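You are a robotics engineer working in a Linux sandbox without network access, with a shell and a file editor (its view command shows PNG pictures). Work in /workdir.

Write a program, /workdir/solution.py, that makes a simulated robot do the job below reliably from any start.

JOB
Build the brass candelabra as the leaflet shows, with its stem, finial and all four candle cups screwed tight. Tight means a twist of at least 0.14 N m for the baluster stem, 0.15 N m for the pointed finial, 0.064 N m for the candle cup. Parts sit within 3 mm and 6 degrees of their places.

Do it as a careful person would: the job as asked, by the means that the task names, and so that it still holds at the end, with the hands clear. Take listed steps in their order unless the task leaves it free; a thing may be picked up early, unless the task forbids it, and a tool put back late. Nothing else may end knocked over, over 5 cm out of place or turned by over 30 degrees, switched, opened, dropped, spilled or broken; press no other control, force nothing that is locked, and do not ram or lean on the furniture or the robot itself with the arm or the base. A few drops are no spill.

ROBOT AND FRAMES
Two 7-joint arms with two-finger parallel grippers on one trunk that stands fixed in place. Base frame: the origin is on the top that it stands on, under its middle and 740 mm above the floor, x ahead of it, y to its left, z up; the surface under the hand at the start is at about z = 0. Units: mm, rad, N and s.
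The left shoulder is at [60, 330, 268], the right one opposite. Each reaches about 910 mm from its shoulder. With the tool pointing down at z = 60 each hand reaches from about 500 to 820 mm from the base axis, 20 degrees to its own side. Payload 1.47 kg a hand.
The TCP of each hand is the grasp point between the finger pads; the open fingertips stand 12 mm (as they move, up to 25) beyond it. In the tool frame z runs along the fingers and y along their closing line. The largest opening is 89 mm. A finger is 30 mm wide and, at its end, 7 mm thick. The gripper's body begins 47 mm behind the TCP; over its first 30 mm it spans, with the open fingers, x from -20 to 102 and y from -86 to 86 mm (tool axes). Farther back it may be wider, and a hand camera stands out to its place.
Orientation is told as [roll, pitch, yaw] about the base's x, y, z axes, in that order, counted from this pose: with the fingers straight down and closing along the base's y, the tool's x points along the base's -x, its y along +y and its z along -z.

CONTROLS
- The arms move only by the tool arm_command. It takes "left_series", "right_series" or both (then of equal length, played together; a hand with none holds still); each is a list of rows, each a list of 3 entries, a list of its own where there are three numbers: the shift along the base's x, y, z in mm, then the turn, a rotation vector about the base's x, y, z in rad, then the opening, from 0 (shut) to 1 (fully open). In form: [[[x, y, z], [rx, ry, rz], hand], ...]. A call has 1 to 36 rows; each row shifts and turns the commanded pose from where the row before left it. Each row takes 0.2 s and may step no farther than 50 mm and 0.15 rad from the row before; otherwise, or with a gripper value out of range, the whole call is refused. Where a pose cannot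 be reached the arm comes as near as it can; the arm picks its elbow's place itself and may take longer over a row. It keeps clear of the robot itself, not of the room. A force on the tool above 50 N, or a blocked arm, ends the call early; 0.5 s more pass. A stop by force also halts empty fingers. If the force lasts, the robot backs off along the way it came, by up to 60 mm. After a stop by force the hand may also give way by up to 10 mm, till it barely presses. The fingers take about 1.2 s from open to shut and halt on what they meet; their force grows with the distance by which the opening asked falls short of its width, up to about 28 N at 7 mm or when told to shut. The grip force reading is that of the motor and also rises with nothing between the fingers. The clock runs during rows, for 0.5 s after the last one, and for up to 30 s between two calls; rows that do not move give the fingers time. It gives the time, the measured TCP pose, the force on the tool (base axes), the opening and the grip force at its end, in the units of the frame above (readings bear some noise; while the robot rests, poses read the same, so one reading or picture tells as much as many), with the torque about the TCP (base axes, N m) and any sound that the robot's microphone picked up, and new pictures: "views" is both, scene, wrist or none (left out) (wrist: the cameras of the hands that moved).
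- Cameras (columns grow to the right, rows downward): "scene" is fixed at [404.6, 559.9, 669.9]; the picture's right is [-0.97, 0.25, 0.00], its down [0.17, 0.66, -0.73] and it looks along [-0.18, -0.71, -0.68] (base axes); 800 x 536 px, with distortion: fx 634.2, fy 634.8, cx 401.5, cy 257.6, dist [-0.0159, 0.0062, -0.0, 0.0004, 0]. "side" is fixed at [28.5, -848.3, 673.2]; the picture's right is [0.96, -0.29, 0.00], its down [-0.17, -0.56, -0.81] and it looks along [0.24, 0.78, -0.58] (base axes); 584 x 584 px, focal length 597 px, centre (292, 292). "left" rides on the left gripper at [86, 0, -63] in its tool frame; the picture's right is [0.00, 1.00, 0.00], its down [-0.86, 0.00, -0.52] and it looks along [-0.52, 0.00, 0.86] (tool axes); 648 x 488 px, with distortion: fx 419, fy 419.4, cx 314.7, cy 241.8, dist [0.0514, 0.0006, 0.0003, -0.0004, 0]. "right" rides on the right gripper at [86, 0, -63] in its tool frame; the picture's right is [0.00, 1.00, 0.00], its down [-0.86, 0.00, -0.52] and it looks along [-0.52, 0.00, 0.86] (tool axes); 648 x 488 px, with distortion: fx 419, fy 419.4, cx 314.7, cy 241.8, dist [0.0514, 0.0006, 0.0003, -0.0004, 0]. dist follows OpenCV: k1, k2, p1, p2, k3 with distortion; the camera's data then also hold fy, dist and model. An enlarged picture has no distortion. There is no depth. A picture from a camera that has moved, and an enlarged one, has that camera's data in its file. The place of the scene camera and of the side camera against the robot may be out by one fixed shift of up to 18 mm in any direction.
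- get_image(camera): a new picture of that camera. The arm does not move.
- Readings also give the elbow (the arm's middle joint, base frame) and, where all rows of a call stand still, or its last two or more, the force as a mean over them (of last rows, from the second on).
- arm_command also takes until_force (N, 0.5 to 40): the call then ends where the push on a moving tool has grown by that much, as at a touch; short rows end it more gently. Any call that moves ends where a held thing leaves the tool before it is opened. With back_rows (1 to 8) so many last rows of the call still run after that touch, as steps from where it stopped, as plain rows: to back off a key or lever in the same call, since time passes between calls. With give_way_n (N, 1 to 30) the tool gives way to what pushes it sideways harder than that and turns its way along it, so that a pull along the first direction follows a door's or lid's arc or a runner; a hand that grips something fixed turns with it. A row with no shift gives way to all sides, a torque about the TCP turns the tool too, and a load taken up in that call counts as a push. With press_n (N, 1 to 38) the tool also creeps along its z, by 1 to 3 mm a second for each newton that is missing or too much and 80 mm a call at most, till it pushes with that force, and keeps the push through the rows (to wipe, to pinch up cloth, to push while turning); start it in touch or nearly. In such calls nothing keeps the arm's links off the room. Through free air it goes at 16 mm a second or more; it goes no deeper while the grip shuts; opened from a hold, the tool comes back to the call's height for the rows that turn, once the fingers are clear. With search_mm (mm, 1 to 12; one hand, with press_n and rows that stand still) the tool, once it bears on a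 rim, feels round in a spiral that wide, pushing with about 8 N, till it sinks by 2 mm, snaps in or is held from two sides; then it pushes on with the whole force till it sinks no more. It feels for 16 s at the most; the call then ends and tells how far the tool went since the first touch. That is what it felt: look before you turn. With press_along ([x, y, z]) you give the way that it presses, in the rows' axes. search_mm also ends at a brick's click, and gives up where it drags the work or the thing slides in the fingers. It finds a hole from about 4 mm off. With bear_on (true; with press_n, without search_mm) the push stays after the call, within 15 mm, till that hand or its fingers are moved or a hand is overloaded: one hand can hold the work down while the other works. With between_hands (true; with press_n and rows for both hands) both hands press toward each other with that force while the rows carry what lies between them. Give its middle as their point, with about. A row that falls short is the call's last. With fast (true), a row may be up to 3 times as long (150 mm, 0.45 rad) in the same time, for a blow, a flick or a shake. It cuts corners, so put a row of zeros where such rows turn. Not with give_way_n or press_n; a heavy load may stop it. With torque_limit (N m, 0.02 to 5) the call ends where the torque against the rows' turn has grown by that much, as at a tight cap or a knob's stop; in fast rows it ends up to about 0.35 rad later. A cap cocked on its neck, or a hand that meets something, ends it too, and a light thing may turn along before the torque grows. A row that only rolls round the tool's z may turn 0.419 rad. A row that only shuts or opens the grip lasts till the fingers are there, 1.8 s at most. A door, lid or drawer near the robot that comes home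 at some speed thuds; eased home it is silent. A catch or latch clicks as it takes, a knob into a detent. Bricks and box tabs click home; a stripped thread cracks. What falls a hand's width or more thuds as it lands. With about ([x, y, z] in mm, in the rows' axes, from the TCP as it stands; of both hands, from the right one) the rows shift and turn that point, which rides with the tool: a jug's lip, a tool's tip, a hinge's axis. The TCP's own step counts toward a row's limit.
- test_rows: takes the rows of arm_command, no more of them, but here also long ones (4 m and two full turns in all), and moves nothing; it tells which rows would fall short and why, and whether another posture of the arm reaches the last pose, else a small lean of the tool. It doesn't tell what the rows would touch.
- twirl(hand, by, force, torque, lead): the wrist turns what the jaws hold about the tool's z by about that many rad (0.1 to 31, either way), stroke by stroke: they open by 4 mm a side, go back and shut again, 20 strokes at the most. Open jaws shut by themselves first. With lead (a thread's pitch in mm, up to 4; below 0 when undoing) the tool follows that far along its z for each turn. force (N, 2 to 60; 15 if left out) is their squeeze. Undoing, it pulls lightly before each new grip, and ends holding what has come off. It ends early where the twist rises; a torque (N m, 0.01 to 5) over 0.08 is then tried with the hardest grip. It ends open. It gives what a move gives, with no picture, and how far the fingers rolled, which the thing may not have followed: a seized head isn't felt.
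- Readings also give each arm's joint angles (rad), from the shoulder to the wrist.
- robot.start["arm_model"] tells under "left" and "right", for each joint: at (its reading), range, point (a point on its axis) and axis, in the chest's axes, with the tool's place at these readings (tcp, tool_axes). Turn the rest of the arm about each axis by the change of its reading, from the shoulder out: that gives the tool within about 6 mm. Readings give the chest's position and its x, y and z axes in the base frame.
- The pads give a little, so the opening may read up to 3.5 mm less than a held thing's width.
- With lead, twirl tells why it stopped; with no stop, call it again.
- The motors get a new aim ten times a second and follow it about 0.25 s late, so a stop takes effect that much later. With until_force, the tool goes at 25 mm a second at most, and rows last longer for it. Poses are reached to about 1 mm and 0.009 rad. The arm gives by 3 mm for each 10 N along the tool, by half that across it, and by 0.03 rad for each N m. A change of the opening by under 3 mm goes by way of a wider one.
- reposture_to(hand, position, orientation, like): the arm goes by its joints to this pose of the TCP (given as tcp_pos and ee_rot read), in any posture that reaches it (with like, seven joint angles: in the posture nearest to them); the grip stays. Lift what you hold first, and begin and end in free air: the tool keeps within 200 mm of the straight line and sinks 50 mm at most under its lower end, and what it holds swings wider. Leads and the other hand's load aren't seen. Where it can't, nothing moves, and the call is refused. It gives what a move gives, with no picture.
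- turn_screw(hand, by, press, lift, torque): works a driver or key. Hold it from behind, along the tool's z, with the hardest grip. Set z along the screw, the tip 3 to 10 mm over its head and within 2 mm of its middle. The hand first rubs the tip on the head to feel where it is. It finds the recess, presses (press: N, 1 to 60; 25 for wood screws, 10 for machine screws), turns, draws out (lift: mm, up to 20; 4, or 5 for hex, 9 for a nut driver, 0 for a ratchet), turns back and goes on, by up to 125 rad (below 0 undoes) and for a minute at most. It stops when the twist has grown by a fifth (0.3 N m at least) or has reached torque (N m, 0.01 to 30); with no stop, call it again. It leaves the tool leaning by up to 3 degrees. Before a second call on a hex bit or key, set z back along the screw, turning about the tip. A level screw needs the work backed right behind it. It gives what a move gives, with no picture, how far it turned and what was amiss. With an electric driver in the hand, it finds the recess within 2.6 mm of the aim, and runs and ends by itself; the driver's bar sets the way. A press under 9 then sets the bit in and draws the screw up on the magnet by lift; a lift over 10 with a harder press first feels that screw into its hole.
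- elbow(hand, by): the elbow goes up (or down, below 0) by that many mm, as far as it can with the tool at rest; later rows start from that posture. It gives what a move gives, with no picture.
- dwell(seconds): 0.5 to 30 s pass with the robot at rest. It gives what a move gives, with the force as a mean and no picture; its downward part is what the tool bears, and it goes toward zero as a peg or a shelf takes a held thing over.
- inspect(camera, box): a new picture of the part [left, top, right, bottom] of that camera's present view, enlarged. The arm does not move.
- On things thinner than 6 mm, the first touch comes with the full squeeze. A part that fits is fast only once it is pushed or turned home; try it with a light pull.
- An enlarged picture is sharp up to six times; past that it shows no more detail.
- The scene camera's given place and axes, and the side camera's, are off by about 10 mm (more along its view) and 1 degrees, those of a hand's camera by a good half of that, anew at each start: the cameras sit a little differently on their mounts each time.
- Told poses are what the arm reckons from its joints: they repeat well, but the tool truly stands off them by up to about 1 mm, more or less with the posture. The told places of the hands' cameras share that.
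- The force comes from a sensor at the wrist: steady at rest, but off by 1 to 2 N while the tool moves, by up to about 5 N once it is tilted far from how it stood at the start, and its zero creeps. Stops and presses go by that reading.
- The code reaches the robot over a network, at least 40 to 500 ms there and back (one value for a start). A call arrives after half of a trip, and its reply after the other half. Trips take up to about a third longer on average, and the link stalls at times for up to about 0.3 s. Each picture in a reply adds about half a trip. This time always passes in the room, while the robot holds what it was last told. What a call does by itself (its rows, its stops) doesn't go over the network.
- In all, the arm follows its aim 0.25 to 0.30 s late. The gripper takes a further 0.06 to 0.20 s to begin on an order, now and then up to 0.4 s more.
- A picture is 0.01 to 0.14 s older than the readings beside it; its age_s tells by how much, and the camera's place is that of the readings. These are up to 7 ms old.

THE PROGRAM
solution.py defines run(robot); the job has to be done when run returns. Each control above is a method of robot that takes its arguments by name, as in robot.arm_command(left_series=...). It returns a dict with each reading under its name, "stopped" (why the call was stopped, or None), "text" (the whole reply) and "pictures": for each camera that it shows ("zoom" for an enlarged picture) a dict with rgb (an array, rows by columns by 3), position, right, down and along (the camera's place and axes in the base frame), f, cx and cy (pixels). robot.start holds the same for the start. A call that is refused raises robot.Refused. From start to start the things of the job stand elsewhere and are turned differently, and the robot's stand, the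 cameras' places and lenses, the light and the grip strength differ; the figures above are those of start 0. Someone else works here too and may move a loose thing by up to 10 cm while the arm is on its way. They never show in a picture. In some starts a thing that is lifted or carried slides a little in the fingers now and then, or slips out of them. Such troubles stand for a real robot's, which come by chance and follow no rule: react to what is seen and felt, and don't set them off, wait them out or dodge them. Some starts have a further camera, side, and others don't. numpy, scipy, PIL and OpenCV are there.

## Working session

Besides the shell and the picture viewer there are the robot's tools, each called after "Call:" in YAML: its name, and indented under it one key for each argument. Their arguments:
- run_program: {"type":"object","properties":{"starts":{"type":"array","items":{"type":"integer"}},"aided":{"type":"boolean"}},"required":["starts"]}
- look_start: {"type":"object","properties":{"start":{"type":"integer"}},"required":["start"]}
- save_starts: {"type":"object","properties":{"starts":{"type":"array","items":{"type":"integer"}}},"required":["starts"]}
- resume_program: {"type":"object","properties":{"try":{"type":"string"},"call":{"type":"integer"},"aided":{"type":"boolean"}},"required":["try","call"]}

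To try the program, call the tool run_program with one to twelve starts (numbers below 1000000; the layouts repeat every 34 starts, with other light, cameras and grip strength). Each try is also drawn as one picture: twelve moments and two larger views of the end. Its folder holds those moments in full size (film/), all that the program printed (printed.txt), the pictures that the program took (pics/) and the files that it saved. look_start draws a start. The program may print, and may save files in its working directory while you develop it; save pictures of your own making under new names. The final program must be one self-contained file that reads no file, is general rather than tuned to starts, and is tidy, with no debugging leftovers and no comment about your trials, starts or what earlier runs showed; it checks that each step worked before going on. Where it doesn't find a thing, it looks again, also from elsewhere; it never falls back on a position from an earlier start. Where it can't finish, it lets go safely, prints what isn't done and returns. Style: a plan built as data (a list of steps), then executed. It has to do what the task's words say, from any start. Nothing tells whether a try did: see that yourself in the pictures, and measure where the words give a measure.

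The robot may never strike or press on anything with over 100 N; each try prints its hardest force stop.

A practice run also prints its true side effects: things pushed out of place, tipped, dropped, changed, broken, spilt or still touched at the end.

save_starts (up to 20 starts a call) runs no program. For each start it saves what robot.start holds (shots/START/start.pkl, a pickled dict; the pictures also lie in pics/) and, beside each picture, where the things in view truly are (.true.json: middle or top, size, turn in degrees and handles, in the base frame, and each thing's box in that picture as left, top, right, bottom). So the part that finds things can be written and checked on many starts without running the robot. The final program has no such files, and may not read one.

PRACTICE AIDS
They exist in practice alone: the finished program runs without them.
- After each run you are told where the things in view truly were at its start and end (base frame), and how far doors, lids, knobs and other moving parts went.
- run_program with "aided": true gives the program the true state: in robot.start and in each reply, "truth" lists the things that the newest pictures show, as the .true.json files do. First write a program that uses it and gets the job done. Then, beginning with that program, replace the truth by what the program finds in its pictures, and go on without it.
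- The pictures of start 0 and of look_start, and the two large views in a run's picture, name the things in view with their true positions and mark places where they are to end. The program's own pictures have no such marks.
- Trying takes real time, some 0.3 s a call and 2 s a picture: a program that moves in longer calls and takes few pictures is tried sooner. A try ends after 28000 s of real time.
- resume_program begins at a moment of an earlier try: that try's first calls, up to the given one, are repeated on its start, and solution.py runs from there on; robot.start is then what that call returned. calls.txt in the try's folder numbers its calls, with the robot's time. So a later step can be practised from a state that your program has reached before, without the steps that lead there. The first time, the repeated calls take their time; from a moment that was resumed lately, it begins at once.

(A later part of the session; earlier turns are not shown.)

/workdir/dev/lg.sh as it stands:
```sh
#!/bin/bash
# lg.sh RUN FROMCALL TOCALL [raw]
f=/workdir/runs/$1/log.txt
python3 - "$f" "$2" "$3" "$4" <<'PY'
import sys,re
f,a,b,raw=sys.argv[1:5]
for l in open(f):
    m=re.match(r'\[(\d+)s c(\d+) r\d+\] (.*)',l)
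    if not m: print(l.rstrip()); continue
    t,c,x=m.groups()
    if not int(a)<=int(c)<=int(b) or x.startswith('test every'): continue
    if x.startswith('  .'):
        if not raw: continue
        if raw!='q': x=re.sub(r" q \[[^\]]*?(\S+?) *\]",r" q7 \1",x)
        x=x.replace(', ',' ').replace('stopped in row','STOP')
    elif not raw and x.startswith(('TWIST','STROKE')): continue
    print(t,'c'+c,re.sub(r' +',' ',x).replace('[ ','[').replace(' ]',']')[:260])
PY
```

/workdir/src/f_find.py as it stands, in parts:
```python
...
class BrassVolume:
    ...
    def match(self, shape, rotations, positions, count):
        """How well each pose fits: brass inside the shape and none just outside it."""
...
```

```bash
cd /workdir; dev/lg.sh 012_start112 0 3000 | grep -v "^[0-9]* c[0-9]* \(FIT\|SINK\)" | cut -c1-230
```

```text
0 c0 STEP ('make_room',)
4 c4 STEP ('choose_site',)
119 c80 STOCK 16 [('foot', [235, 280, 24], 0, 0.39), ('stem', [462, 547, 68], 0, 0.34), ('pan', [204, 100, 21], 0, 0.27), ('pan', [294, 31, 21], 0, 0.26), ('pan', [284, 111, 20], 0, 0.26), ('pan', [215, 21, 22], 0, 0.25), ('hub', 
119 c80 SITE [234.79 279.76 24.03] 9.354927 [428. 412.] 3.670654
119 c80 STEP ('clear_site',)
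119 c80 STEP ('stand_foot',)
119 c80 PICK foot [235. 280. 24.] tilt 0 pinch 1 cost 4.2 fetch r[237. 280. 66.] lean 30 c0.2 bring r[427. 410. 66.] lean 30 c0.7
164 c93 BRING r[427. 410. 65.] lean 30 c0.7
175 c98 SETBACK stand_foot () the right hand did not get there (stopped in row 6 (right hand): the arm was blocked; the commanded pose is now the measured one)
175 c98 BRING r[380. 142. 65.] lean 30 c2.7
184 c103 HOLD 2 foot at [380.25 139.39 54.16] moved [-0.12 -0.04 2.04] [0. 0.38 -0.] support 0.75
194 c108 PICK foot [380. 140. 24.] tilt 0 pinch 0 cost 0.0 fetch l[380. 140. 60.] lean 0 c0.0 bring l[428. 412. 60.] lean 0 c0.0
219 c122 BRING l[428. 412. 60.] lean 0 c0.0
225 c127 HOLD 4 foot at [427.44 411.44 54.32] moved [0.21 -0.14 1.18] [0. -0.3 0.01] support 0.6
233 c132 STEP ('mount', 'stem', 1)
233 c132 PICK stem [462. 547. 68.] tilt 0 pinch 0 cost 0.0 fetch l[462. 547. 103.] lean 0 c0.0 bring l[428. 412. 136.] lean 0 c0.0
254 c145 BRING l[429. 412. 137.] lean 0 c0.0
262 c150 HOLD 6 stem at [428.11 411.06 102.07] moved [-0.52 -0.12 1.74] [0.43 0.86 -0.02] support 0.25
353 c200 SEAT stem [-0.59 0.04 -0.62] 0.3 0.25
353 c200 STEP ('mount', 'hub', 1)
355 c201 PICK arm [378. 277. 12.] tilt 112 pinch 6 cost 7.0 fetch l[380. 327. 41.] lean 6 c1.0 bring l[403. 115. 41.] lean 6 c5.3
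375 c214 BRING l[379. 110. 42.] lean 7 c5.4
384 c219 HOLD 12 arm at [378.31 113.06 73.27] moved [0.13 0.3 1.28] [-0.08 -0.54 -0.28] support 0.5
392 c224 SETBACK mount ('hub', 1) a part may have moved as it was set down
501 c299 STOCK 16 [('pan', [204, 100, 21], 0, 0.27), ('pan', [294, 31, 21], 0, 0.26), ('pan', [215, 21, 21], 0, 0.25), ('pan', [284, 111, 20], 0, 0.25), ('hub', [427, 286, 9], 0, 0.31), ('finial', [471, 196, 34], 0, 0.38), ('cup',
501 c299 PICK hub [427. 286. 9.] tilt 0 pinch 0 cost 0.0 fetch l[427. 286. 26.] lean 0 c0.0 bring l[429. 411. 165.] lean 0 c0.0
551 c313 BRING l[429. 411. 165.] lean 0 c0.0
560 c318 HOLD 15 hub at [428.02 410.48 222.75] moved [0.26 0.15 1.05] [-0.05 -0.02 -0.09] support 0.47
581 c334 SEAT hub [0.48 -0.17 -1.07] 0.3 0.35
581 c334 STEP ('mount', 'finial', 1)
585 c335 PICK finial [471. 196. 34.] tilt 0 pinch 0 cost 0.0 fetch l[471. 196. 56.] lean 0 c0.0 bring l[429. 411. 213.] lean 0 c0.0
605 c348 BRING l[428. 410. 212.] lean 0 c0.0
611 c353 HOLD 21 finial at [429.38 411.59 222.44] moved [-0.74 0.13 0.56] [0.07 -0.96 0.01] support 0.24
748 c424 SEAT finial [-0.09 -0.21 0.08] 0.4 0.22
748 c424 STEP ('mount', 'arm', 1)
750 c425 PICK arm [285. 476. 35.] tilt 1 pinch 2 cost 11.4 fetch l[263. 484. 50.] lean 15 c0.6 bring l[428. 444. 183.] lean 15 c1.1
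768 c436 SETBACK mount ('arm', 1) the hand met something on its way to the arm
879 c512 STOCK 16 [('pan', [284, 111, 20], 0, 0.26), ('pan', [204, 100, 21], 0, 0.25), ('pan', [294, 31, 21], 0, 0.26), ('pan', [215, 21, 21], 0, 0.25), ('cup', [447, 82, 21], 0, 0.35), ('cup', [509, 37, 21], 0, 0.32), ('cup', [35
879 c512 PICK arm [285. 476. 35.] tilt 1 pinch 2 cost 11.5 fetch l[263. 484. 50.] lean 15 c0.9 bring l[428. 445. 183.] lean 15 c1.4
926 c524 SETBACK mount ('arm', 1) the hand met something on its way to the arm
1033 c600 STOCK 16 [('pan', [204, 100, 21], 0, 0.27), ('pan', [294, 31, 21], 0, 0.25), ('pan', [283, 111, 20], 0, 0.25), ('pan', [215, 21, 21], 0, 0.25), ('cup', [446, 82, 21], 0, 0.36), ('cup', [509, 37, 21], 0, 0.31), ('cup', [3
1033 c600 PICK arm [285. 476. 34.] tilt 1 pinch 4 cost 7.9 fetch l[317. 466. 69.] lean 1 c0.6 bring l[440. 34. 63.] lean 0 c3.2
1083 c614 BRING l[440. 34. 63.] lean 0 c3.2
1092 c619 HOLD 31 arm at [439.57 -38.62 54.58] moved [0.88 -0.07 0.56] [0.01 -0.68 -0.25] support 0.39
1102 c624 PICK arm [440. -0. 29.] tilt 0 pinch 0 cost 1.1 fetch l[440. -14. 44.] lean 0 c0.0 bring l[431. 368. 182.] lean 0 c1.1
1122 c637 BRING l[431. 368. 183.] lean 0 c1.1
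1129 c642 HOLD 33 arm at [429.65 390.22 208.54] moved [-0.97 0.07 2.08] [-0.08 -0.56 -0.6] support 0.45
1149 c658 SEAT arm [0.12 0.27 -0.11] 1.3 0.46
1149 c658 STEP ('mount', 'arm', 2)
1151 c659 PICK arm [380. 160. 9.] tilt 80 pinch 5 cost 4.9 fetch r[373. 201. 32.] lean 15 c0.7 bring r[368. -44. 355.] lean 80 c1.0
1167 c668 SETBACK mount ('arm', 2) the arm lies too near to something for that grasp
1169 c669 PICK arm [379. 161. 8.] tilt 82 pinch 5 cost 5.0 fetch r[371. 195. 30.] lean 15 c0.1 bring r[361. -39. 348.] lean 97 c1.3
1191 c682 BRING r[360. -38. 348.] lean 97 c1.3
1200 c687 HOLD 40 arm at [396. 28.43 329.74] moved [-0.95 -0.18 0.45] [0.58 -0.21 0.89] support 0.42
1202 c688 PICK arm [370. -0. 335.] tilt 0 pinch 0 cost 1.8 fetch l[380. 10. 350.] lean 0 c0.1 bring l[428. 453. 182.] lean 0 c1.1
1225 c703 BRING l[428. 453. 183.] lean 0 c1.0
1236 c709 HOLD 42 arm at [428.44 428.66 210.22] moved [-0.71 0.16 0.55] [0.17 -0.06 0.44] support 0.19
1263 c726 SEAT arm [-0.2 -0.68 0.19] 1.6 0.28
1263 c726 STEP ('mount', 'arm', 3)
1264 c727 PICK arm [126. 439. 29.] tilt 1 pinch 0 cost 8.8 fetch l[122. 442. 42.] lean 30 c3.1 bring l[377. 409. 180.] lean 30 c2.9
1273 c729 test left hand would fall short: row 8 (row 8: the arm would meet the robot's body; short by 21.0 mm and 0.0 rad; no clear posture reaches the last pose from here; it does with the tool turned by [-0.192, 
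1273 c729 PICK arm [126. 439. 29.] tilt 1 pinch 0 cost 9.9 fetch l[118. 444. 43.] lean 15 c6.2 bring l[382. 409. 182.] lean 15 c1.8
1281 c731 test left hand would fall short: row 6, 7 (row 6: the arm would meet the robot's body; short by 24.0 mm and 0.0 rad; no clear posture reaches the last pose from here; it does with the tool turned by [-0.24
1281 c731 PICK arm [126. 439. 29.] tilt 1 pinch 3 cost 11.1 fetch l[118. 447. 39.] lean 17 c3.6 bring l[475. 415. 177.] lean 16 c1.3
1311 c744 BRING l[475. 415. 177.] lean 16 c1.3
1313 c746 refused it found no way there; nothing moved
1313 c747 refused it found no way there; nothing moved
1313 c748 refused it found no way there; nothing moved
1313 c749 refused it found no way there; nothing moved
1313 c749 BRING l[383. 407. 177.] lean 16 c2.1
1313 c750 refused it found no way there; nothing moved
1313 c751 refused it found no way there; nothing moved
1313 c752 refused it found no way there; nothing moved
1313 c753 refused it found no way there; nothing moved
1313 c753 SETBACK mount ('arm', 3) there is no way to bring the arm there
1313 c753 BRING l[391. 157. 39.] lean 16 c1.9
1313 c754 refused it found no way there; nothing moved
1313 c755 refused it found no way there; nothing moved
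1313 c756 refused it found no way there; nothing moved
1313 c757 refused it found no way there; nothing moved
1313 c757 BRING l[391. 163. 39.] lean 16 c1.9
1313 c758 refused it found no way there; nothing moved
1313 c759 refused it found no way there; nothing moved
1313 c760 refused it found no way there; nothing moved
1313 c761 refused it found no way there; nothing moved
1313 c761 BRING l[388. 168. 39.] lean 16 c2.0
1313 c762 refused it found no way there; nothing moved
1313 c763 refused it found no way there; nothing moved
1313 c764 refused it found no way there; nothing moved
1313 c765 refused it found no way there; nothing moved
1313 c765 BRING l[383. 171. 39.] lean 16 c2.1
1313 c766 refused it found no way there; nothing moved
1313 c767 refused it found no way there; nothing moved
1313 c768 refused it found no way there; nothing moved
1313 c769 refused it found no way there; nothing moved
1313 c769 BRING l[388. 152. 39.] lean 16 c2.6
1313 c770 refused it found no way there; nothing moved
1313 c771 refused it found no way there; nothing moved
1313 c772 refused it found no way there; nothing moved
1313 c773 refused it found no way there; nothing moved
1313 c773 SETBACK mount ('arm', 3) there is no way to bring the arm there
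1313 c773 BRING l[372. 152. 39.] lean 16 c2.4
1313 c774 refused it found no way there; nothing moved
1313 c775 refused it found no way there; nothing moved
1313 c776 refused it found no way there; nothing moved
1313 c777 refused it found no way there; nothing moved
1313 c777 BRING l[377. 171. 39.] lean 16 c2.4
1313 c778 refused it found no way there; nothing moved
1313 c779 refused it found no way there; nothing moved
1313 c780 refused it found no way there; nothing moved
1313 c781 refused it found no way there; nothing moved
1313 c781 BRING l[377. 149. 39.] lean 16 c2.7
1313 c782 refused it found no way there; nothing moved
1313 c783 refused it found no way there; nothing moved
1313 c784 refused it found no way there; nothing moved
1313 c785 refused it found no way there; nothing moved
1313 c785 BRING l[369. 157. 39.] lean 16 c3.2
1313 c786 refused it found no way there; nothing moved
1313 c787 refused it found no way there; nothing moved
1313 c788 refused it found no way there; nothing moved
1313 c789 refused it found no way there; nothing moved
1313 c789 BRING l[291. 237. 39.] lean 16 c3.8
1313 c790 refused it found no way there; nothing moved
1313 c791 refused it found no way there; nothing moved
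1313 c792 refused it found no way there; nothing moved
1313 c793 refused it found no way there; nothing moved
1313 c793 SETBACK mount ('arm', 3) there is no way to bring the arm there
1313 c793 BRING l[451. 3. 39.] lean 16 c3.8
1313 c794 refused it found no way there; nothing moved
1313 c795 refused it found no way there; nothing moved
1313 c796 refused it found no way there; nothing moved
1313 c797 refused it found no way there; nothing moved
1313 c797 BRING l[448. 8. 39.] lean 16 c3.8
1313 c798 refused it found no way there; nothing moved
1313 c799 refused it found no way there; nothing moved
1313 c800 refused it found no way there; nothing moved
1313 c801 refused it found no way there; nothing moved
1313 c801 BRING l[291. 243. 39.] lean 16 c3.8
1313 c802 refused it found no way there; nothing moved
1313 c803 refused it found no way there; nothing moved
1313 c804 refused it found no way there; nothing moved
1313 c805 refused it found no way there; nothing moved
1313 c805 BRING l[443. 11. 39.] lean 16 c3.9
1313 c806 refused it found no way there; nothing moved
1313 c807 refused it found no way there; nothing moved
1313 c808 refused it found no way there; nothing moved
1313 c809 refused it found no way there; nothing moved
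1313 c809 BRING l[432. -8. 39.] lean 16 c3.9
1313 c810 refused it found no way there; nothing moved
1313 c811 refused it found no way there; nothing moved
1313 c812 refused it found no way there; nothing moved
1313 c813 refused it found no way there; nothing moved
1313 c813 SETBACK mount ('arm', 3) there is no way to bring the arm there
1313 c813 BRING l[429. -3. 39.] lean 16 c3.9
1313 c814 refused it found no way there; nothing moved
1313 c815 refused it found no way there; nothing moved
1313 c816 refused it found no way there; nothing moved
1313 c817 refused it found no way there; nothing moved
1313 c817 BRING l[437. 11. 39.] lean 16 c3.9
1313 c818 refused it found no way there; nothing moved
1313 c819 refused it found no way there; nothing moved
1313 c820 refused it found no way there; nothing moved
1313 c821 refused it found no way there; nothing moved
1313 c821 BRING l[369. 163. 39.] lean 16 c4.0
1313 c822 refused it found no way there; nothing moved
1313 c823 refused it found no way there; nothing moved
1313 c824 refused it found no way there; nothing moved
1313 c825 refused it found no way there; nothing moved
1313 c825 BRING l[437. -11. 39.] lean 16 c4.2
1313 c826 refused it found no way there; nothing moved
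1313 c827 refused it found no way there; nothing moved
1313 c828 refused it found no way there; nothing moved
1313 c829 refused it found no way there; nothing moved
1313 c829 BRING l[432. 8. 39.] lean 16 c4.2
1313 c830 refused it found no way there; nothing moved
1313 c831 refused it found no way there; nothing moved
1313 c832 refused it found no way there; nothing moved
1313 c833 refused it found no way there; nothing moved
1313 c833 SETBACK mount ('arm', 3) there is no way to bring the arm there
1313 c833 BRING l[429. 3. 39.] lean 16 c4.2
1313 c834 refused it found no way there; nothing moved
1313 c835 refused it found no way there; nothing moved
1313 c836 refused it found no way there; nothing moved
1313 c837 refused it found no way there; nothing moved
1313 c837 BRING l[288. 232. 39.] lean 16 c4.3
1313 c838 refused it found no way there; nothing moved
1313 c839 refused it found no way there; nothing moved
1313 c840 refused it found no way there; nothing moved
1313 c841 refused it found no way there; nothing moved
1313 c841 BRING l[288. 248. 39.] lean 16 c4.3
1313 c842 refused it found no way there; nothing moved
1313 c843 refused it found no way there; nothing moved
1313 c844 refused it found no way there; nothing moved
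1313 c845 refused it found no way there; nothing moved
1313 c845 BRING l[443. -11. 39.] lean 16 c5.4
1313 c846 refused it found no way there; nothing moved
1313 c847 refused it found no way there; nothing moved
1313 c848 refused it found no way there; nothing moved
1313 c849 refused it found no way there; nothing moved
1313 c849 BRING l[451. -3. 39.] lean 16 c5.5
1313 c850 refused it found no way there; nothing moved
1313 c851 refused it found no way there; nothing moved
1313 c852 refused it found no way there; nothing moved
1313 c853 refused it found no way there; nothing moved
1313 c853 SETBACK mount ('arm', 3) there is no way to bring the arm there
1313 c853 BRING l[272. 232. 39.] lean 16 c5.5
1313 c854 refused it found no way there; nothing moved
1313 c855 refused it found no way there; nothing moved
1313 c856 refused it found no way there; nothing moved
1313 c857 refused it found no way there; nothing moved
1313 c857 BRING l[277. 251. 39.] lean 16 c5.6
1344 c861 HOLD 48 arm at [260.04 274.02 53.89] moved [-0.07 -0. 1.] [1.22 0.41 -0.03] support 0.38
1353 c866 PICK arm [280. 240. 29.] tilt 0 pinch 0 cost 2.7 fetch l[275. 248. 43.] lean 15 c0.9 bring l[382. 409. 182.] lean 15 c1.0
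1364 c874 SETBACK mount ('arm', 3) the arm is no longer where it was
1475 c950 STOCK 16 [('pan', [204, 100, 21], 0, 0.27), ('pan', [294, 31, 21], 0, 0.25), ('pan', [283, 111, 20], 0, 0.25), ('pan', [215, 21, 21], 0, 0.25), ('cup', [447, 82, 21], 0, 0.35), ('cup', [509, 37, 21], 0, 0.32), ('cup', [3
1475 c950 PICK arm [260. 228. 8.] tilt 81 pinch 7 cost 6.9 fetch r[265. 276. 28.] lean 0 c0.0 bring r[335. 141. 28.] lean 0 c5.4
1510 c954 test right hand would fall short: row 2, 3, 4, 5, 6, 7, 8, 9, 10, 11, 12 (row 2: the arm would meet the other arm; short by 0.0 mm and 0.105 rad; another posture of the arm reaches the last pose)
1510 c955 test right hand would fall short: row 2, 3, 4, 5, 6, 7 (row 2: the arm would meet the other arm; short by 0.0 mm and 0.105 rad; no clear posture reaches the last pose from here; it does with the tool turne
1525 c964 BRING r[420. 132. 28.] lean 2 c5.3
1532 c969 HOLD 52 arm at [419.54 132.64 57.11] moved [0.02 0.2 1.89] [-0.33 -0.42 0.] support 0.45
1541 c974 SETBACK mount ('arm', 3) a part may have moved as it was set down
1648 c1049 STOCK 16 [('pan', [294, 31, 21], 0, 0.26), ('pan', [283, 111, 20], 0, 0.26), ('pan', [204, 100, 21], 0, 0.25), ('pan', [215, 21, 21], 0, 0.24), ('cup', [447, 82, 21], 0, 0.33), ('cup', [509, 37, 21], 0, 0.32), ('cup', [
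```

```bash
cd /workdir; dev/lg.sh 012_start112 88 99 q | cut -c1-260; echo; dev/lg.sh 012_start112 428 437 r | cut -c1-230;  echo; dev/lg.sh 012_start112 520 525 r | cut -c1-230; echo; dev/lg.sh 012_start112 733 747 q | cut -c1-260;  echo; dev/lg.sh 012_start112 857 866 q | cut -c1-260
```

```text
155 c88 FIT 1 foot at [233.84 280.84 0.5] moved [-0.96 1.07 0.47] [0.01 -0.02 -0.07] support 0.55
158 c89  . r [254.0 280.5 96.6] [0.01 0.52 0.] F [0.3 0.1 -0.2] T [0.0 0.04 0.0] g 18.7 q [1.1 0.95 -0.01 1.03 0.47 1.43 -2.17] right joints allow a turn about the tool's z of: [5.411 -1.047]
160 c90  . r [237.2 280.5 65.8] [0. 0.53 -0.] F [0.5 0.4 -0.2] T [-0.04 0.08 0.01] g 18.7 q [1.12 0.95 0.01 1.11 0.48 1.35 -2.19] right joints allow a turn about the tool's z of: [5.411 -1.222]
161 c91  . r [236.1 280.8 64.8] [-0. 0.53 0.] F [0.2 0.2 -0.1] T [-0.01 0.03 0.0] g 18.7 q [1.12 0.96 0.01 1.1 0.47 1.35 -2.19] right joints allow a turn about the tool's z of: [5.411 -1.222]
163 c92  . r [236.1 280.8 64.8] [-0. 0.53 0.] F [0.2 0.3 -0.2] T [-0.05 0.03 0.02] g 7.6 q [1.12 0.96 0.01 1.1 0.47 1.36 -2.19] right joints allow a turn about the tool's z of: [5.411 -1.222]
164 c93  . r [236.4 280.5 84.7] [-0.01 0.53 0.] F [0.2 0.6 -10.5] T [-0.07 0.03 0.04] g 7.6 q [1.12 0.94 0.01 1.09 0.47 1.39 -2.17] right joints allow a turn about the tool's z of: [5.411 -1.222]
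164 c93 BRING r[427. 410. 65.] lean 30 c0.7
167 c94  . r [244.5 187.8 329.7] [-0.01 0.53 0.] F [0.8 0.4 -9.9] T [-0.02 0.08 -0.01] g 7.2 q [1.02 0.49 -0. 1.13 0.45 1.8 -2.08] right joints allow a turn about the tool's z of: [5.236 -1.047]
170 c95  . r [400.2 364.4 328.6] [0. 0.52 -2.09] F [-0.1 -0.1 -10.6] T [0.0 0.0 -0.01] g 7.2 q [1.13 0.75 -0.02 0.88 -0.03 0.99 0.09]
173 c97  . r [422.4 399.5 72.2] [0. 0.47 -2.09] F [1.1 0.9 -11.2] T [-0.09 0.14 0.01] g 7.2 q [1.12 1.19 -0. 0.8 -0.05 0.69 0.1] right joints allow a turn about the tool's z of: [3.142 -3.316] stops so far: 1 STOP 6 (right hand): the arm was blocked; the comma
175 c98  . r [423.1 401.3 80.8] [0. 0.48 -2.09] F [0.0 0.4 -10.6] T [-0.05 0.0 -0.03] g 7.2 q [1.12 1.18 -0. 0.8 -0.05 0.69 0.1] stops so far: 1
175 c98 SETBACK stand_foot () the right hand did not get there (stopped in row 6 (right hand): the arm was blocked; the commanded pose is now the measured one)
175 c98 BRING r[380. 142. 65.] lean 30 c2.7
177 c99  . r [400.5 364.8 326.2] [0. 0.47 -2.09] F [1.2 1.4 -12.9] T [-0.1 0.13 -0.01] g 7.2 q [1.12 0.86 0.01 0.66 -0.05 1.15 0.09] right joints allow a turn about the tool's z of: [3.142 -3.316] stops so far: 1

756 c428  . l [295.3 474.3 175.8] [-0.01 0.26 -0.33] F [-0.3 -1.0 -0.2] T [0.15 -0.03 -0.04] g 21.6 q7 2.46 left joints allow a turn about the tool's z of: [6.283 -1.92] stops so far: 1
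758 c430  . l [294.5 474.0 175.8] [-0.26 -0.01 -1.88] F [-0.4 -0.8 -0.5] T [0.14 -0.04 -0.04] g 21.6 q7 1.02 left joints allow a turn about the tool's z of: [5.236 -3.491] stops so far: 1
760 c432  . l [295.4 473.9 176.3] [-0.01 0.26 -0.33] F [-0.5 -0.6 -0.4] T [0.11 -0.05 -0.04] g 21.6 q7 2.46 left joints allow a turn about the tool's z of: [6.283 -1.92] stops so far: 1
760 c433 FIT 26 arm at [249.16 487.61 6.35] moved [-0.51 -0.11 0.97] [0.4 -0.65 0.11] support 0.41
764 c434  . l [270.1 481.1 84.6] [-0.01 0.25 -0.32] F [-0.4 -0.8 -0.4] T [0.14 -0.04 -0.04] g 21.6 q7 2.49 left joints allow a turn about the tool's z of: [6.283 -0.698] stops so far: 1
767 c435  . l [262.4 483.8 52.7] [-0.01 0.24 -0.32] F [-0.7 -0.7 0.5] T [0.12 -0.03 -0.04] g 21.6 q7 2.51 left joints allow a turn about the tool's z of: [6.109 -0.524] stops so far: 1 STOP 6 (left hand): the force on the tool cha
768 c436  . l [262.9 483.2 53.0] [-0. 0.25 -0.32] F [-0.2 -0.9 -0.2] T [0.12 -0.02 -0.03] g 21.6 q7 2.52 left joints allow a turn about the tool's z of: [6.109 -0.524] stops so far: 1 STOP 1 (left hand): the force on the tool chan
768 c436 SETBACK mount ('arm', 1) the hand met something on its way to the arm
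770 c437  . l [294.2 475.3 329.6] [-0.01 0.24 -0.32] F [-1.0 -0.7 -0.4] T [0.13 -0.12 -0.04] g 21.6 q7 2.39 left joints allow a turn about the tool's z of: [6.283 -2.443] stops so far: 1

917 c520  . l [294.8 476.2 175.6] [0.02 -0.25 2.81] F [-0.7 -0.8 -0.3] T [0.13 -0.08 -0.04] g 22.0 q7 -0.66 left joints allow a turn about the tool's z of: [3.491 -5.061] stops so far: 1
917 c521 FIT 28 arm at [248.95 487.59 6.5] moved [-0.65 -0.28 1.02] [0.85 -0.54 -0.01] support 0.39
922 c522  . l [270.7 480.1 84.8] [0.01 -0.25 2.82] F [-0.7 -1.0 -0.6] T [0.16 -0.07 -0.05] g 22.0 q7 -0.62 left joints allow a turn about the tool's z of: [3.142 -4.712] stops so far: 1
924 c523  . l [262.6 483.0 52.7] [0. -0.24 2.82] F [-1.2 -1.0 0.7] T [0.13 -0.05 -0.06] g 22.0 q7 -0.6 left joints allow a turn about the tool's z of: [2.618 -3.84] stops so far: 1 STOP 6 (left hand): the force on the tool changed
926 c524  . l [263.2 483.5 53.0] [-0. -0.25 2.82] F [-0.8 -1.2 0.3] T [0.15 -0.09 -0.06] g 22.0 q7 -0.59 left joints allow a turn about the tool's z of: [2.618 -3.84] stops so far: 1 STOP 1 (left hand): the force on the tool chang
926 c524 SETBACK mount ('arm', 1) the hand met something on its way to the arm
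928 c525  . l [294.7 474.9 330.2] [-0. -0.25 2.82] F [-0.7 -1.1 -0.9] T [0.18 -0.05 -0.06] g 22.0 q7 -0.7 left joints allow a turn about the tool's z of: [3.84 -5.585] stops so far: 1

1295 c734  . l [101.9 478.6 163.0] [0.2 0.2 2.84] F [0.5 -0.3 -0.3] T [0.05 0.09 -0.04] g 19.1 q [-1.51 -0.23 -0.03 2.57 -3. -1.05 1.18] left joints allow a turn about the tool's z of: [1.222 -1.92] stops so far: 1
1297 c736  . l [101.8 479.5 163.0] [-0.2 0.21 1.24] F [0.5 -0.1 -0.3] T [0.02 0.1 -0.03] g 19.1 q [-1.49 -0.22 -0.04 2.57 -3. -1.05 -0.36] left joints allow a turn about the tool's z of: [2.793 -3.665] stops so far: 1
1299 c738  . l [101.7 479.5 162.8] [0.21 0.2 2.84] F [0.2 0.0 -0.5] T [0.0 0.04 -0.03] g 19.1 q [-1.76 -0.23 0.19 2.57 -2.96 -1.06 1.13] left joints allow a turn about the tool's z of: [4.189 -2.094] stops so far: 1
1299 c739 FIT 47 arm at [93.74 455.34 0.03] moved [0.05 -2.1 -0.05] [0.94 -1.17 0.65] support 0.4
1304 c740  . l [112.9 452.0 72.8] [0.18 0.22 2.85] F [0.6 0.1 -0.2] T [-0.02 0.1 -0.05] g 19.1 q [-1.73 -0.06 0.16 2.75 -2.89 -0.71 1.04] left joints allow a turn about the tool's z of: [0.873 -2.094] stops so far: 1
1307 c741  . l [118.1 444.1 38.5] [0.19 0.22 2.85] F [0.6 -0.2 -0.2] T [0.02 0.11 -0.03] g 19.1 q [-1.71 0.05 0.15 2.78 -2.86 -0.57 1.01] left joints allow a turn about the tool's z of: [0.873 -2.094] stops so far: 1
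1308 c742  . l [118.0 444.4 38.4] [0.17 0.22 2.85] F [0.5 0.1 -0.5] T [-0.03 0.1 -0.04] g 19.1 q [-1.72 0.04 0.15 2.79 -2.85 -0.56 0.99] left joints allow a turn about the tool's z of: [0.873 -2.094] stops so far: 1
1309 c743  . l [118.0 444.4 38.4] [0.17 0.22 2.85] F [0.3 -0.1 0.0] T [-0.02 0.07 -0.03] g 9.4 q [-1.72 0.04 0.15 2.79 -2.85 -0.56 0.99] left joints allow a turn about the tool's z of: [0.873 -2.094] stops so far: 1
1311 c744  . l [117.8 444.4 58.7] [0.17 0.22 2.85] F [0.5 -0.3 -1.5] T [0.03 0.1 -0.03] g 9.4 q [-1.71 -0.04 0.15 2.79 -2.86 -0.64 1.02] left joints allow a turn about the tool's z of: [0.873 -1.92] stops so far: 1
1311 c744 BRING l[475. 415. 177.] lean 16 c1.3
1313 c745  . l [123.6 559.9 330.2] [0.17 0.22 2.85] F [0.4 0.4 -1.2] T [-0.06 0.08 -0.06] g 9.4 q [-1.66 -0.14 0.15 1.98 -2.95 -1.53 1.28] left joints allow a turn about the tool's z of: [4.363 -1.745] stops so far: 1
1313 c746 refused it found no way there; nothing moved
1313 c747 refused it found no way there; nothing moved

1313 c857 refused it found no way there; nothing moved
1313 c857 BRING l[277. 251. 39.] lean 16 c5.6
1342 c858  . l [277.1 250.6 330.4] [0.18 0.21 2.33] F [0.8 -0.1 -1.2] T [0.02 0.15 -0.05] g 9.4 q [-0.01 -0.38 0.04 2.15 -2.85 -1.36 2.27] stops so far: 1
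1344 c860  . l [275.6 252.0 92.9] [0.18 0.2 2.33] F [0.5 -0.3 -1.2] T [0.04 0.11 -0.03] g 9.4 q [-0.04 -0.08 -0.03 2.63 -2.69 -0.65 1.87] left joints allow a turn about the tool's z of: [5.061 -1.222] stops so far: 1
1344 c861 HOLD 48 arm at [260.04 274.02 53.89] moved [-0.07 -0. 1.] [1.22 0.41 -0.03] support 0.38
1346 c862  . l [277.7 250.9 63.9] [0.18 0.2 2.33] F [0.7 -0.3 -1.3] T [0.05 0.14 -0.04] g 9.4 q [-0.04 0.01 -0.05 2.65 -2.61 -0.56 1.75] left joints allow a turn about the tool's z of: [4.712 -1.222] stops so far: 1
1347 c863  . l [276.2 250.3 43.4] [0.18 0.2 2.33] F [0.4 -0.4 -1.3] T [0.05 0.09 -0.03] g 9.4 q [-0.07 0.08 -0.05 2.68 -2.53 -0.5 1.64] left joints allow a turn about the tool's z of: [4.712 -1.396] stops so far: 1
1349 c864  . l [276.4 250.5 38.9] [0.18 0.2 2.33] F [0.5 0.0 -0.2] T [0.04 0.09 -0.02] g 9.4 q [-0.07 0.09 -0.05 2.68 -2.51 -0.48 1.6] left joints allow a turn about the tool's z of: [5.236 -1.571] stops so far: 1 STOP 5 (left hand): the force on the tool chan
1350 c865  . l [276.3 250.5 38.9] [0.18 0.2 2.33] F [0.4 -0.4 -0.1] T [0.04 0.12 -0.03] g 20.5 q [-0.07 0.09 -0.05 2.68 -2.51 -0.48 1.6] left joints allow a turn about the tool's z of: [5.236 -1.571] stops so far: 1
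1353 c866  . l [276.7 250.9 330.7] [0.18 0.21 2.33] F [0.5 -0.2 0.0] T [0.03 0.1 -0.03] g 20.5 q [-0.09 -0.38 0.09 2.15 -2.83 -1.38 2.24] left joints allow a turn about the tool's z of: [5.585 -1.396] stops so far: 1
1353 c866 PICK arm [280. 240. 29.] tilt 0 pinch 0 cost 2.7 fetch l[275. 248. 43.] lean 15 c0.9 bring l[382. 409. 182.] lean 15 c1.0
```

```bash
cd /workdir; ls runs/012_start112/ runs/012_start112/fits | head -80; cat dev/st.py dev/map.py dev/plantest.py
```

```text
runs/012_start112/:
calls.txt
film
film.png
fits
log.txt
pics
printed.txt
solution.py
stock0.pkl
stock1.pkl
stock2.pkl
stock3.pkl
stock4.pkl
stock5.pkl

runs/012_start112/fits:
001.pkl
001_fit_foot.jpg
002.pkl
002_hold_foot.jpg
003.pkl
003_fit_foot.jpg
004.pkl
004_hold_foot.jpg
005.pkl
005_fit_stem.jpg
006.pkl
006_hold_stem.jpg
007.pkl
007_fit_foot.jpg
008.pkl
008_fit_stem.jpg
009.pkl
009_fit_stem.jpg
010.pkl
010_fit_stem.jpg
011.pkl
011_fit_arm.jpg
012.pkl
012_hold_arm.jpg
013.pkl
013_fit_foot.jpg
014.pkl
014_fit_hub.jpg
015.pkl
015_hold_hub.jpg
016.pkl
016_fit_stem.jpg
017.pkl
017_fit_hub.jpg
018.pkl
018_fit_hub.jpg
019.pkl
019_fit_hub.jpg
020.pkl
020_fit_finial.jpg
021.pkl
021_hold_finial.jpg
022.pkl
022_fit_hub.jpg
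023.pkl
023_fit_finial.jpg
024.pkl
024_fit_finial.jpg
025.pkl
025_fit_finial.jpg
026.pkl
026_fit_arm.jpg
027.pkl
027_fit_foot.jpg
028.pkl
028_fit_arm.jpg
029.pkl
029_fit_foot.jpg
030.pkl
030_fit_arm.jpg
031.pkl
031_hold_arm.jpg
032.pkl
exec(open('/workdir/dev/data.py').read())
exec(open('/workdir/dev/map.py').read().split("if __name__")[0])
def stock(run,n=0,views=False):
    d=pickle.load(open(f'/workdir/runs/{run}/stock{n}.pkl','rb'))
    P=[Part(k,f,s,m) for k,f,s,m in d['parts']]; g=Ground.__new__(Ground); g.__dict__.update(d['ground'])
    if not views: return P,g
    L={}
    for s in d['lens']: L[s]=Lens(); L[s].__dict__.update(d['lens'][s])
    vs=[]
    for v in d['views']:
        w=View.__new__(View); w.__dict__.update(v); w.rgb=cv2.imdecode(v['rgb'],1); w.lens=L[v['lens']]; vs.append(w)
    return P,g,vs
def topmap(P,g,site=None,extra=None):
    h=np.clip(g.heights/250,0,1)**.5; im=np.dstack([255*h,90+100*np.clip(g.room/100,0,1)*(h==0),255*h*0+80*(g.room==0)]).astype(np.uint8)
    if extra is not None: im=np.uint8(np.dstack([im[...,0],im[...,1],255*np.clip(1-extra/10,0,1)]))
    im=cv2.resize(im,None,fx=3,fy=3,interpolation=cv2.INTER_NEAREST)
    px=lambda p:((np.asarray(p)[...,:2]-WORK_AREA[0])/4*3).astype(int)[...,::-1]
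    for p in P:
        for q in px(p.skin): cv2.circle(im,tuple(q.tolist()),1,(255,255,0),-1)
    for pl,r,_ in POSTS: cv2.circle(im,tuple(px(pl).tolist()),int(r*.75),(255,255,255),2)
    if site is not None: cv2.circle(im,tuple(px(site).tolist()),int(115*.75),(0,0,0),2)
    return np.ascontiguousarray(im[::-1,::-1])
exec(open('/workdir/dev/data.py').read())
exec(open('/workdir/dev/hooks.py').read())
trace=lambda *a:None
note=lambda *a:print('  ',*a,flush=True)
class R: start=pickle.load(open('/workdir/shots/0/start.pkl','rb'))
class Dry(Builder):
    def pick(s,t):
        note('PICK',describe(t)) if t.cost>2.5 or t.bring.end[2,3]<100 else 0
        h=t.fetch.hand; g=s.other(h); g.held=None; g.presents=False
        h.held,h.hold,h.pinch=t.part,inverse(t.grasp.tool),t.grasp.pinch; h.gap=np.array(h.pinch.width); h.tool=t.fetch.end; h.joints=h.chain.posture(h.tool); return True
    def enter(s,r): return True
    def check_grasp(s,h): pass
    def lower_and_release(s,h,f): h.held.frame=f; h.held=None
    def mount(s,kind,count):
        part,goal=s.the(kind),s.seat_goal(kind); h=s.take(part,goal); part.frame=s.carry(h,goal).goal; part.mounted=True; h.held=None
def _go(s,*f,**k):
    s.tool=f[-1]
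    if s.held: s.held.frame=s.tool@s.hold
Hand.go=_go; Hand.can_move=lambda *a:True
_note=note; note=lambda *a: _note(*a) if a[0]!='BRING' else 0
def dry(P,g):
    b=Dry(R); b.parts=P; b.ground=g; b.stale=False
    for step in PLAN[1:-1]:
        try: getattr(b,step[0])(*step[1:])
        except Setback as e: print('   SETBACK',step,e); break
if __name__=='__main__':
  for d in RUNS[int(sys.argv[1])::2]:
    P=pickle.load(open(f'/workdir/runs/{d}/parts.pkl','rb')); g=pickle.load(open(f'/workdir/runs/{d}/ground.pkl','rb')); print(d); t0=time.time()
    g.elbow_room=g.STEP*ndimage.distance_transform_edt(~(np.pad(np.zeros_like(g.heights[:-1,1:-1]>0),((0,1),(1,1)),constant_values=True)|ndimage.binary_opening(g.heights>130,iterations=2)))
    dry(P,g); print('  ',round(time.time()-t0),'s',flush=True)
```

```bash
cd /workdir; cat > dev/timing.py <<'EOF'
import re,sys,collections
for run in sys.argv[1:]:
    T=collections.Counter(); N=collections.Counter(); S=collections.Counter(); pr=0; pt=0; pc=0
    for l in open(f'/workdir/runs/{run}/log.txt'):
        m=re.match(r'\[(\d+)s c(\d+) r(\d+)\] (.*)',l)
        if not m: continue
        t,c,r,x=int(m[1]),int(m[2]),int(m[3]),m[4]
        k=x.split()[0]
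        if k=='.': k='move' if c-pc==1 else 'pic+move'
        T[k]+=r-pr; N[k]+=1; S[k]+=t-pt; pr=r; pt=t; pc=c
    print(run,'real',pr,'sim',pt,'calls',pc,[(k,v,N[k],S[k]) for k,v in T.most_common(9)])
EOF
python3 dev/timing.py 012_start103 012_start119 012_start112 012_start123; nproc
```

```text
012_start103 real 3412 sim 2187 calls 1234 [('move', 2246, 689, 1703), ('pic+move', 724, 178, 484), ('STOCK', 130, 4, 0), ('FIT', 98, 85, 0), ('test', 94, 103, 0), ('HOLD', 60, 20, 0), ('PICK', 48, 35, 0), ('refused', 9, 14, 0), ('SITE', 1, 1, 0)]
012_start119 real 3413 sim 2108 calls 1359 [('move', 2279, 737, 1671), ('pic+move', 653, 183, 437), ('STOCK', 140, 4, 0), ('test', 96, 110, 0), ('FIT', 93, 92, 0), ('HOLD', 80, 22, 0), ('refused', 44, 66, 0), ('PICK', 23, 34, 0), ('BRING', 3, 35, 0)]
012_start112 real 2511 sim 1678 calls 1050 [('move', 1238, 412, 1106), ('pic+move', 826, 214, 572), ('STOCK', 171, 6, 0), ('refused', 108, 112, 0), ('FIT', 49, 41, 0), ('test', 42, 58, 0), ('HOLD', 38, 12, 0), ('PICK', 34, 18, 0), ('BRING', 4, 41, 0)]
012_start123 real 2608 sim 1766 calls 1065 [('move', 1189, 419, 1078), ('pic+move', 1040, 277, 688), ('STOCK', 243, 8, 0), ('FIT', 50, 45, 0), ('test', 31, 51, 0), ('PICK', 28, 15, 0), ('HOLD', 24, 9, 0), ('SITE', 1, 1, 0), ('BRING', 1, 8, 0)]
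2
```

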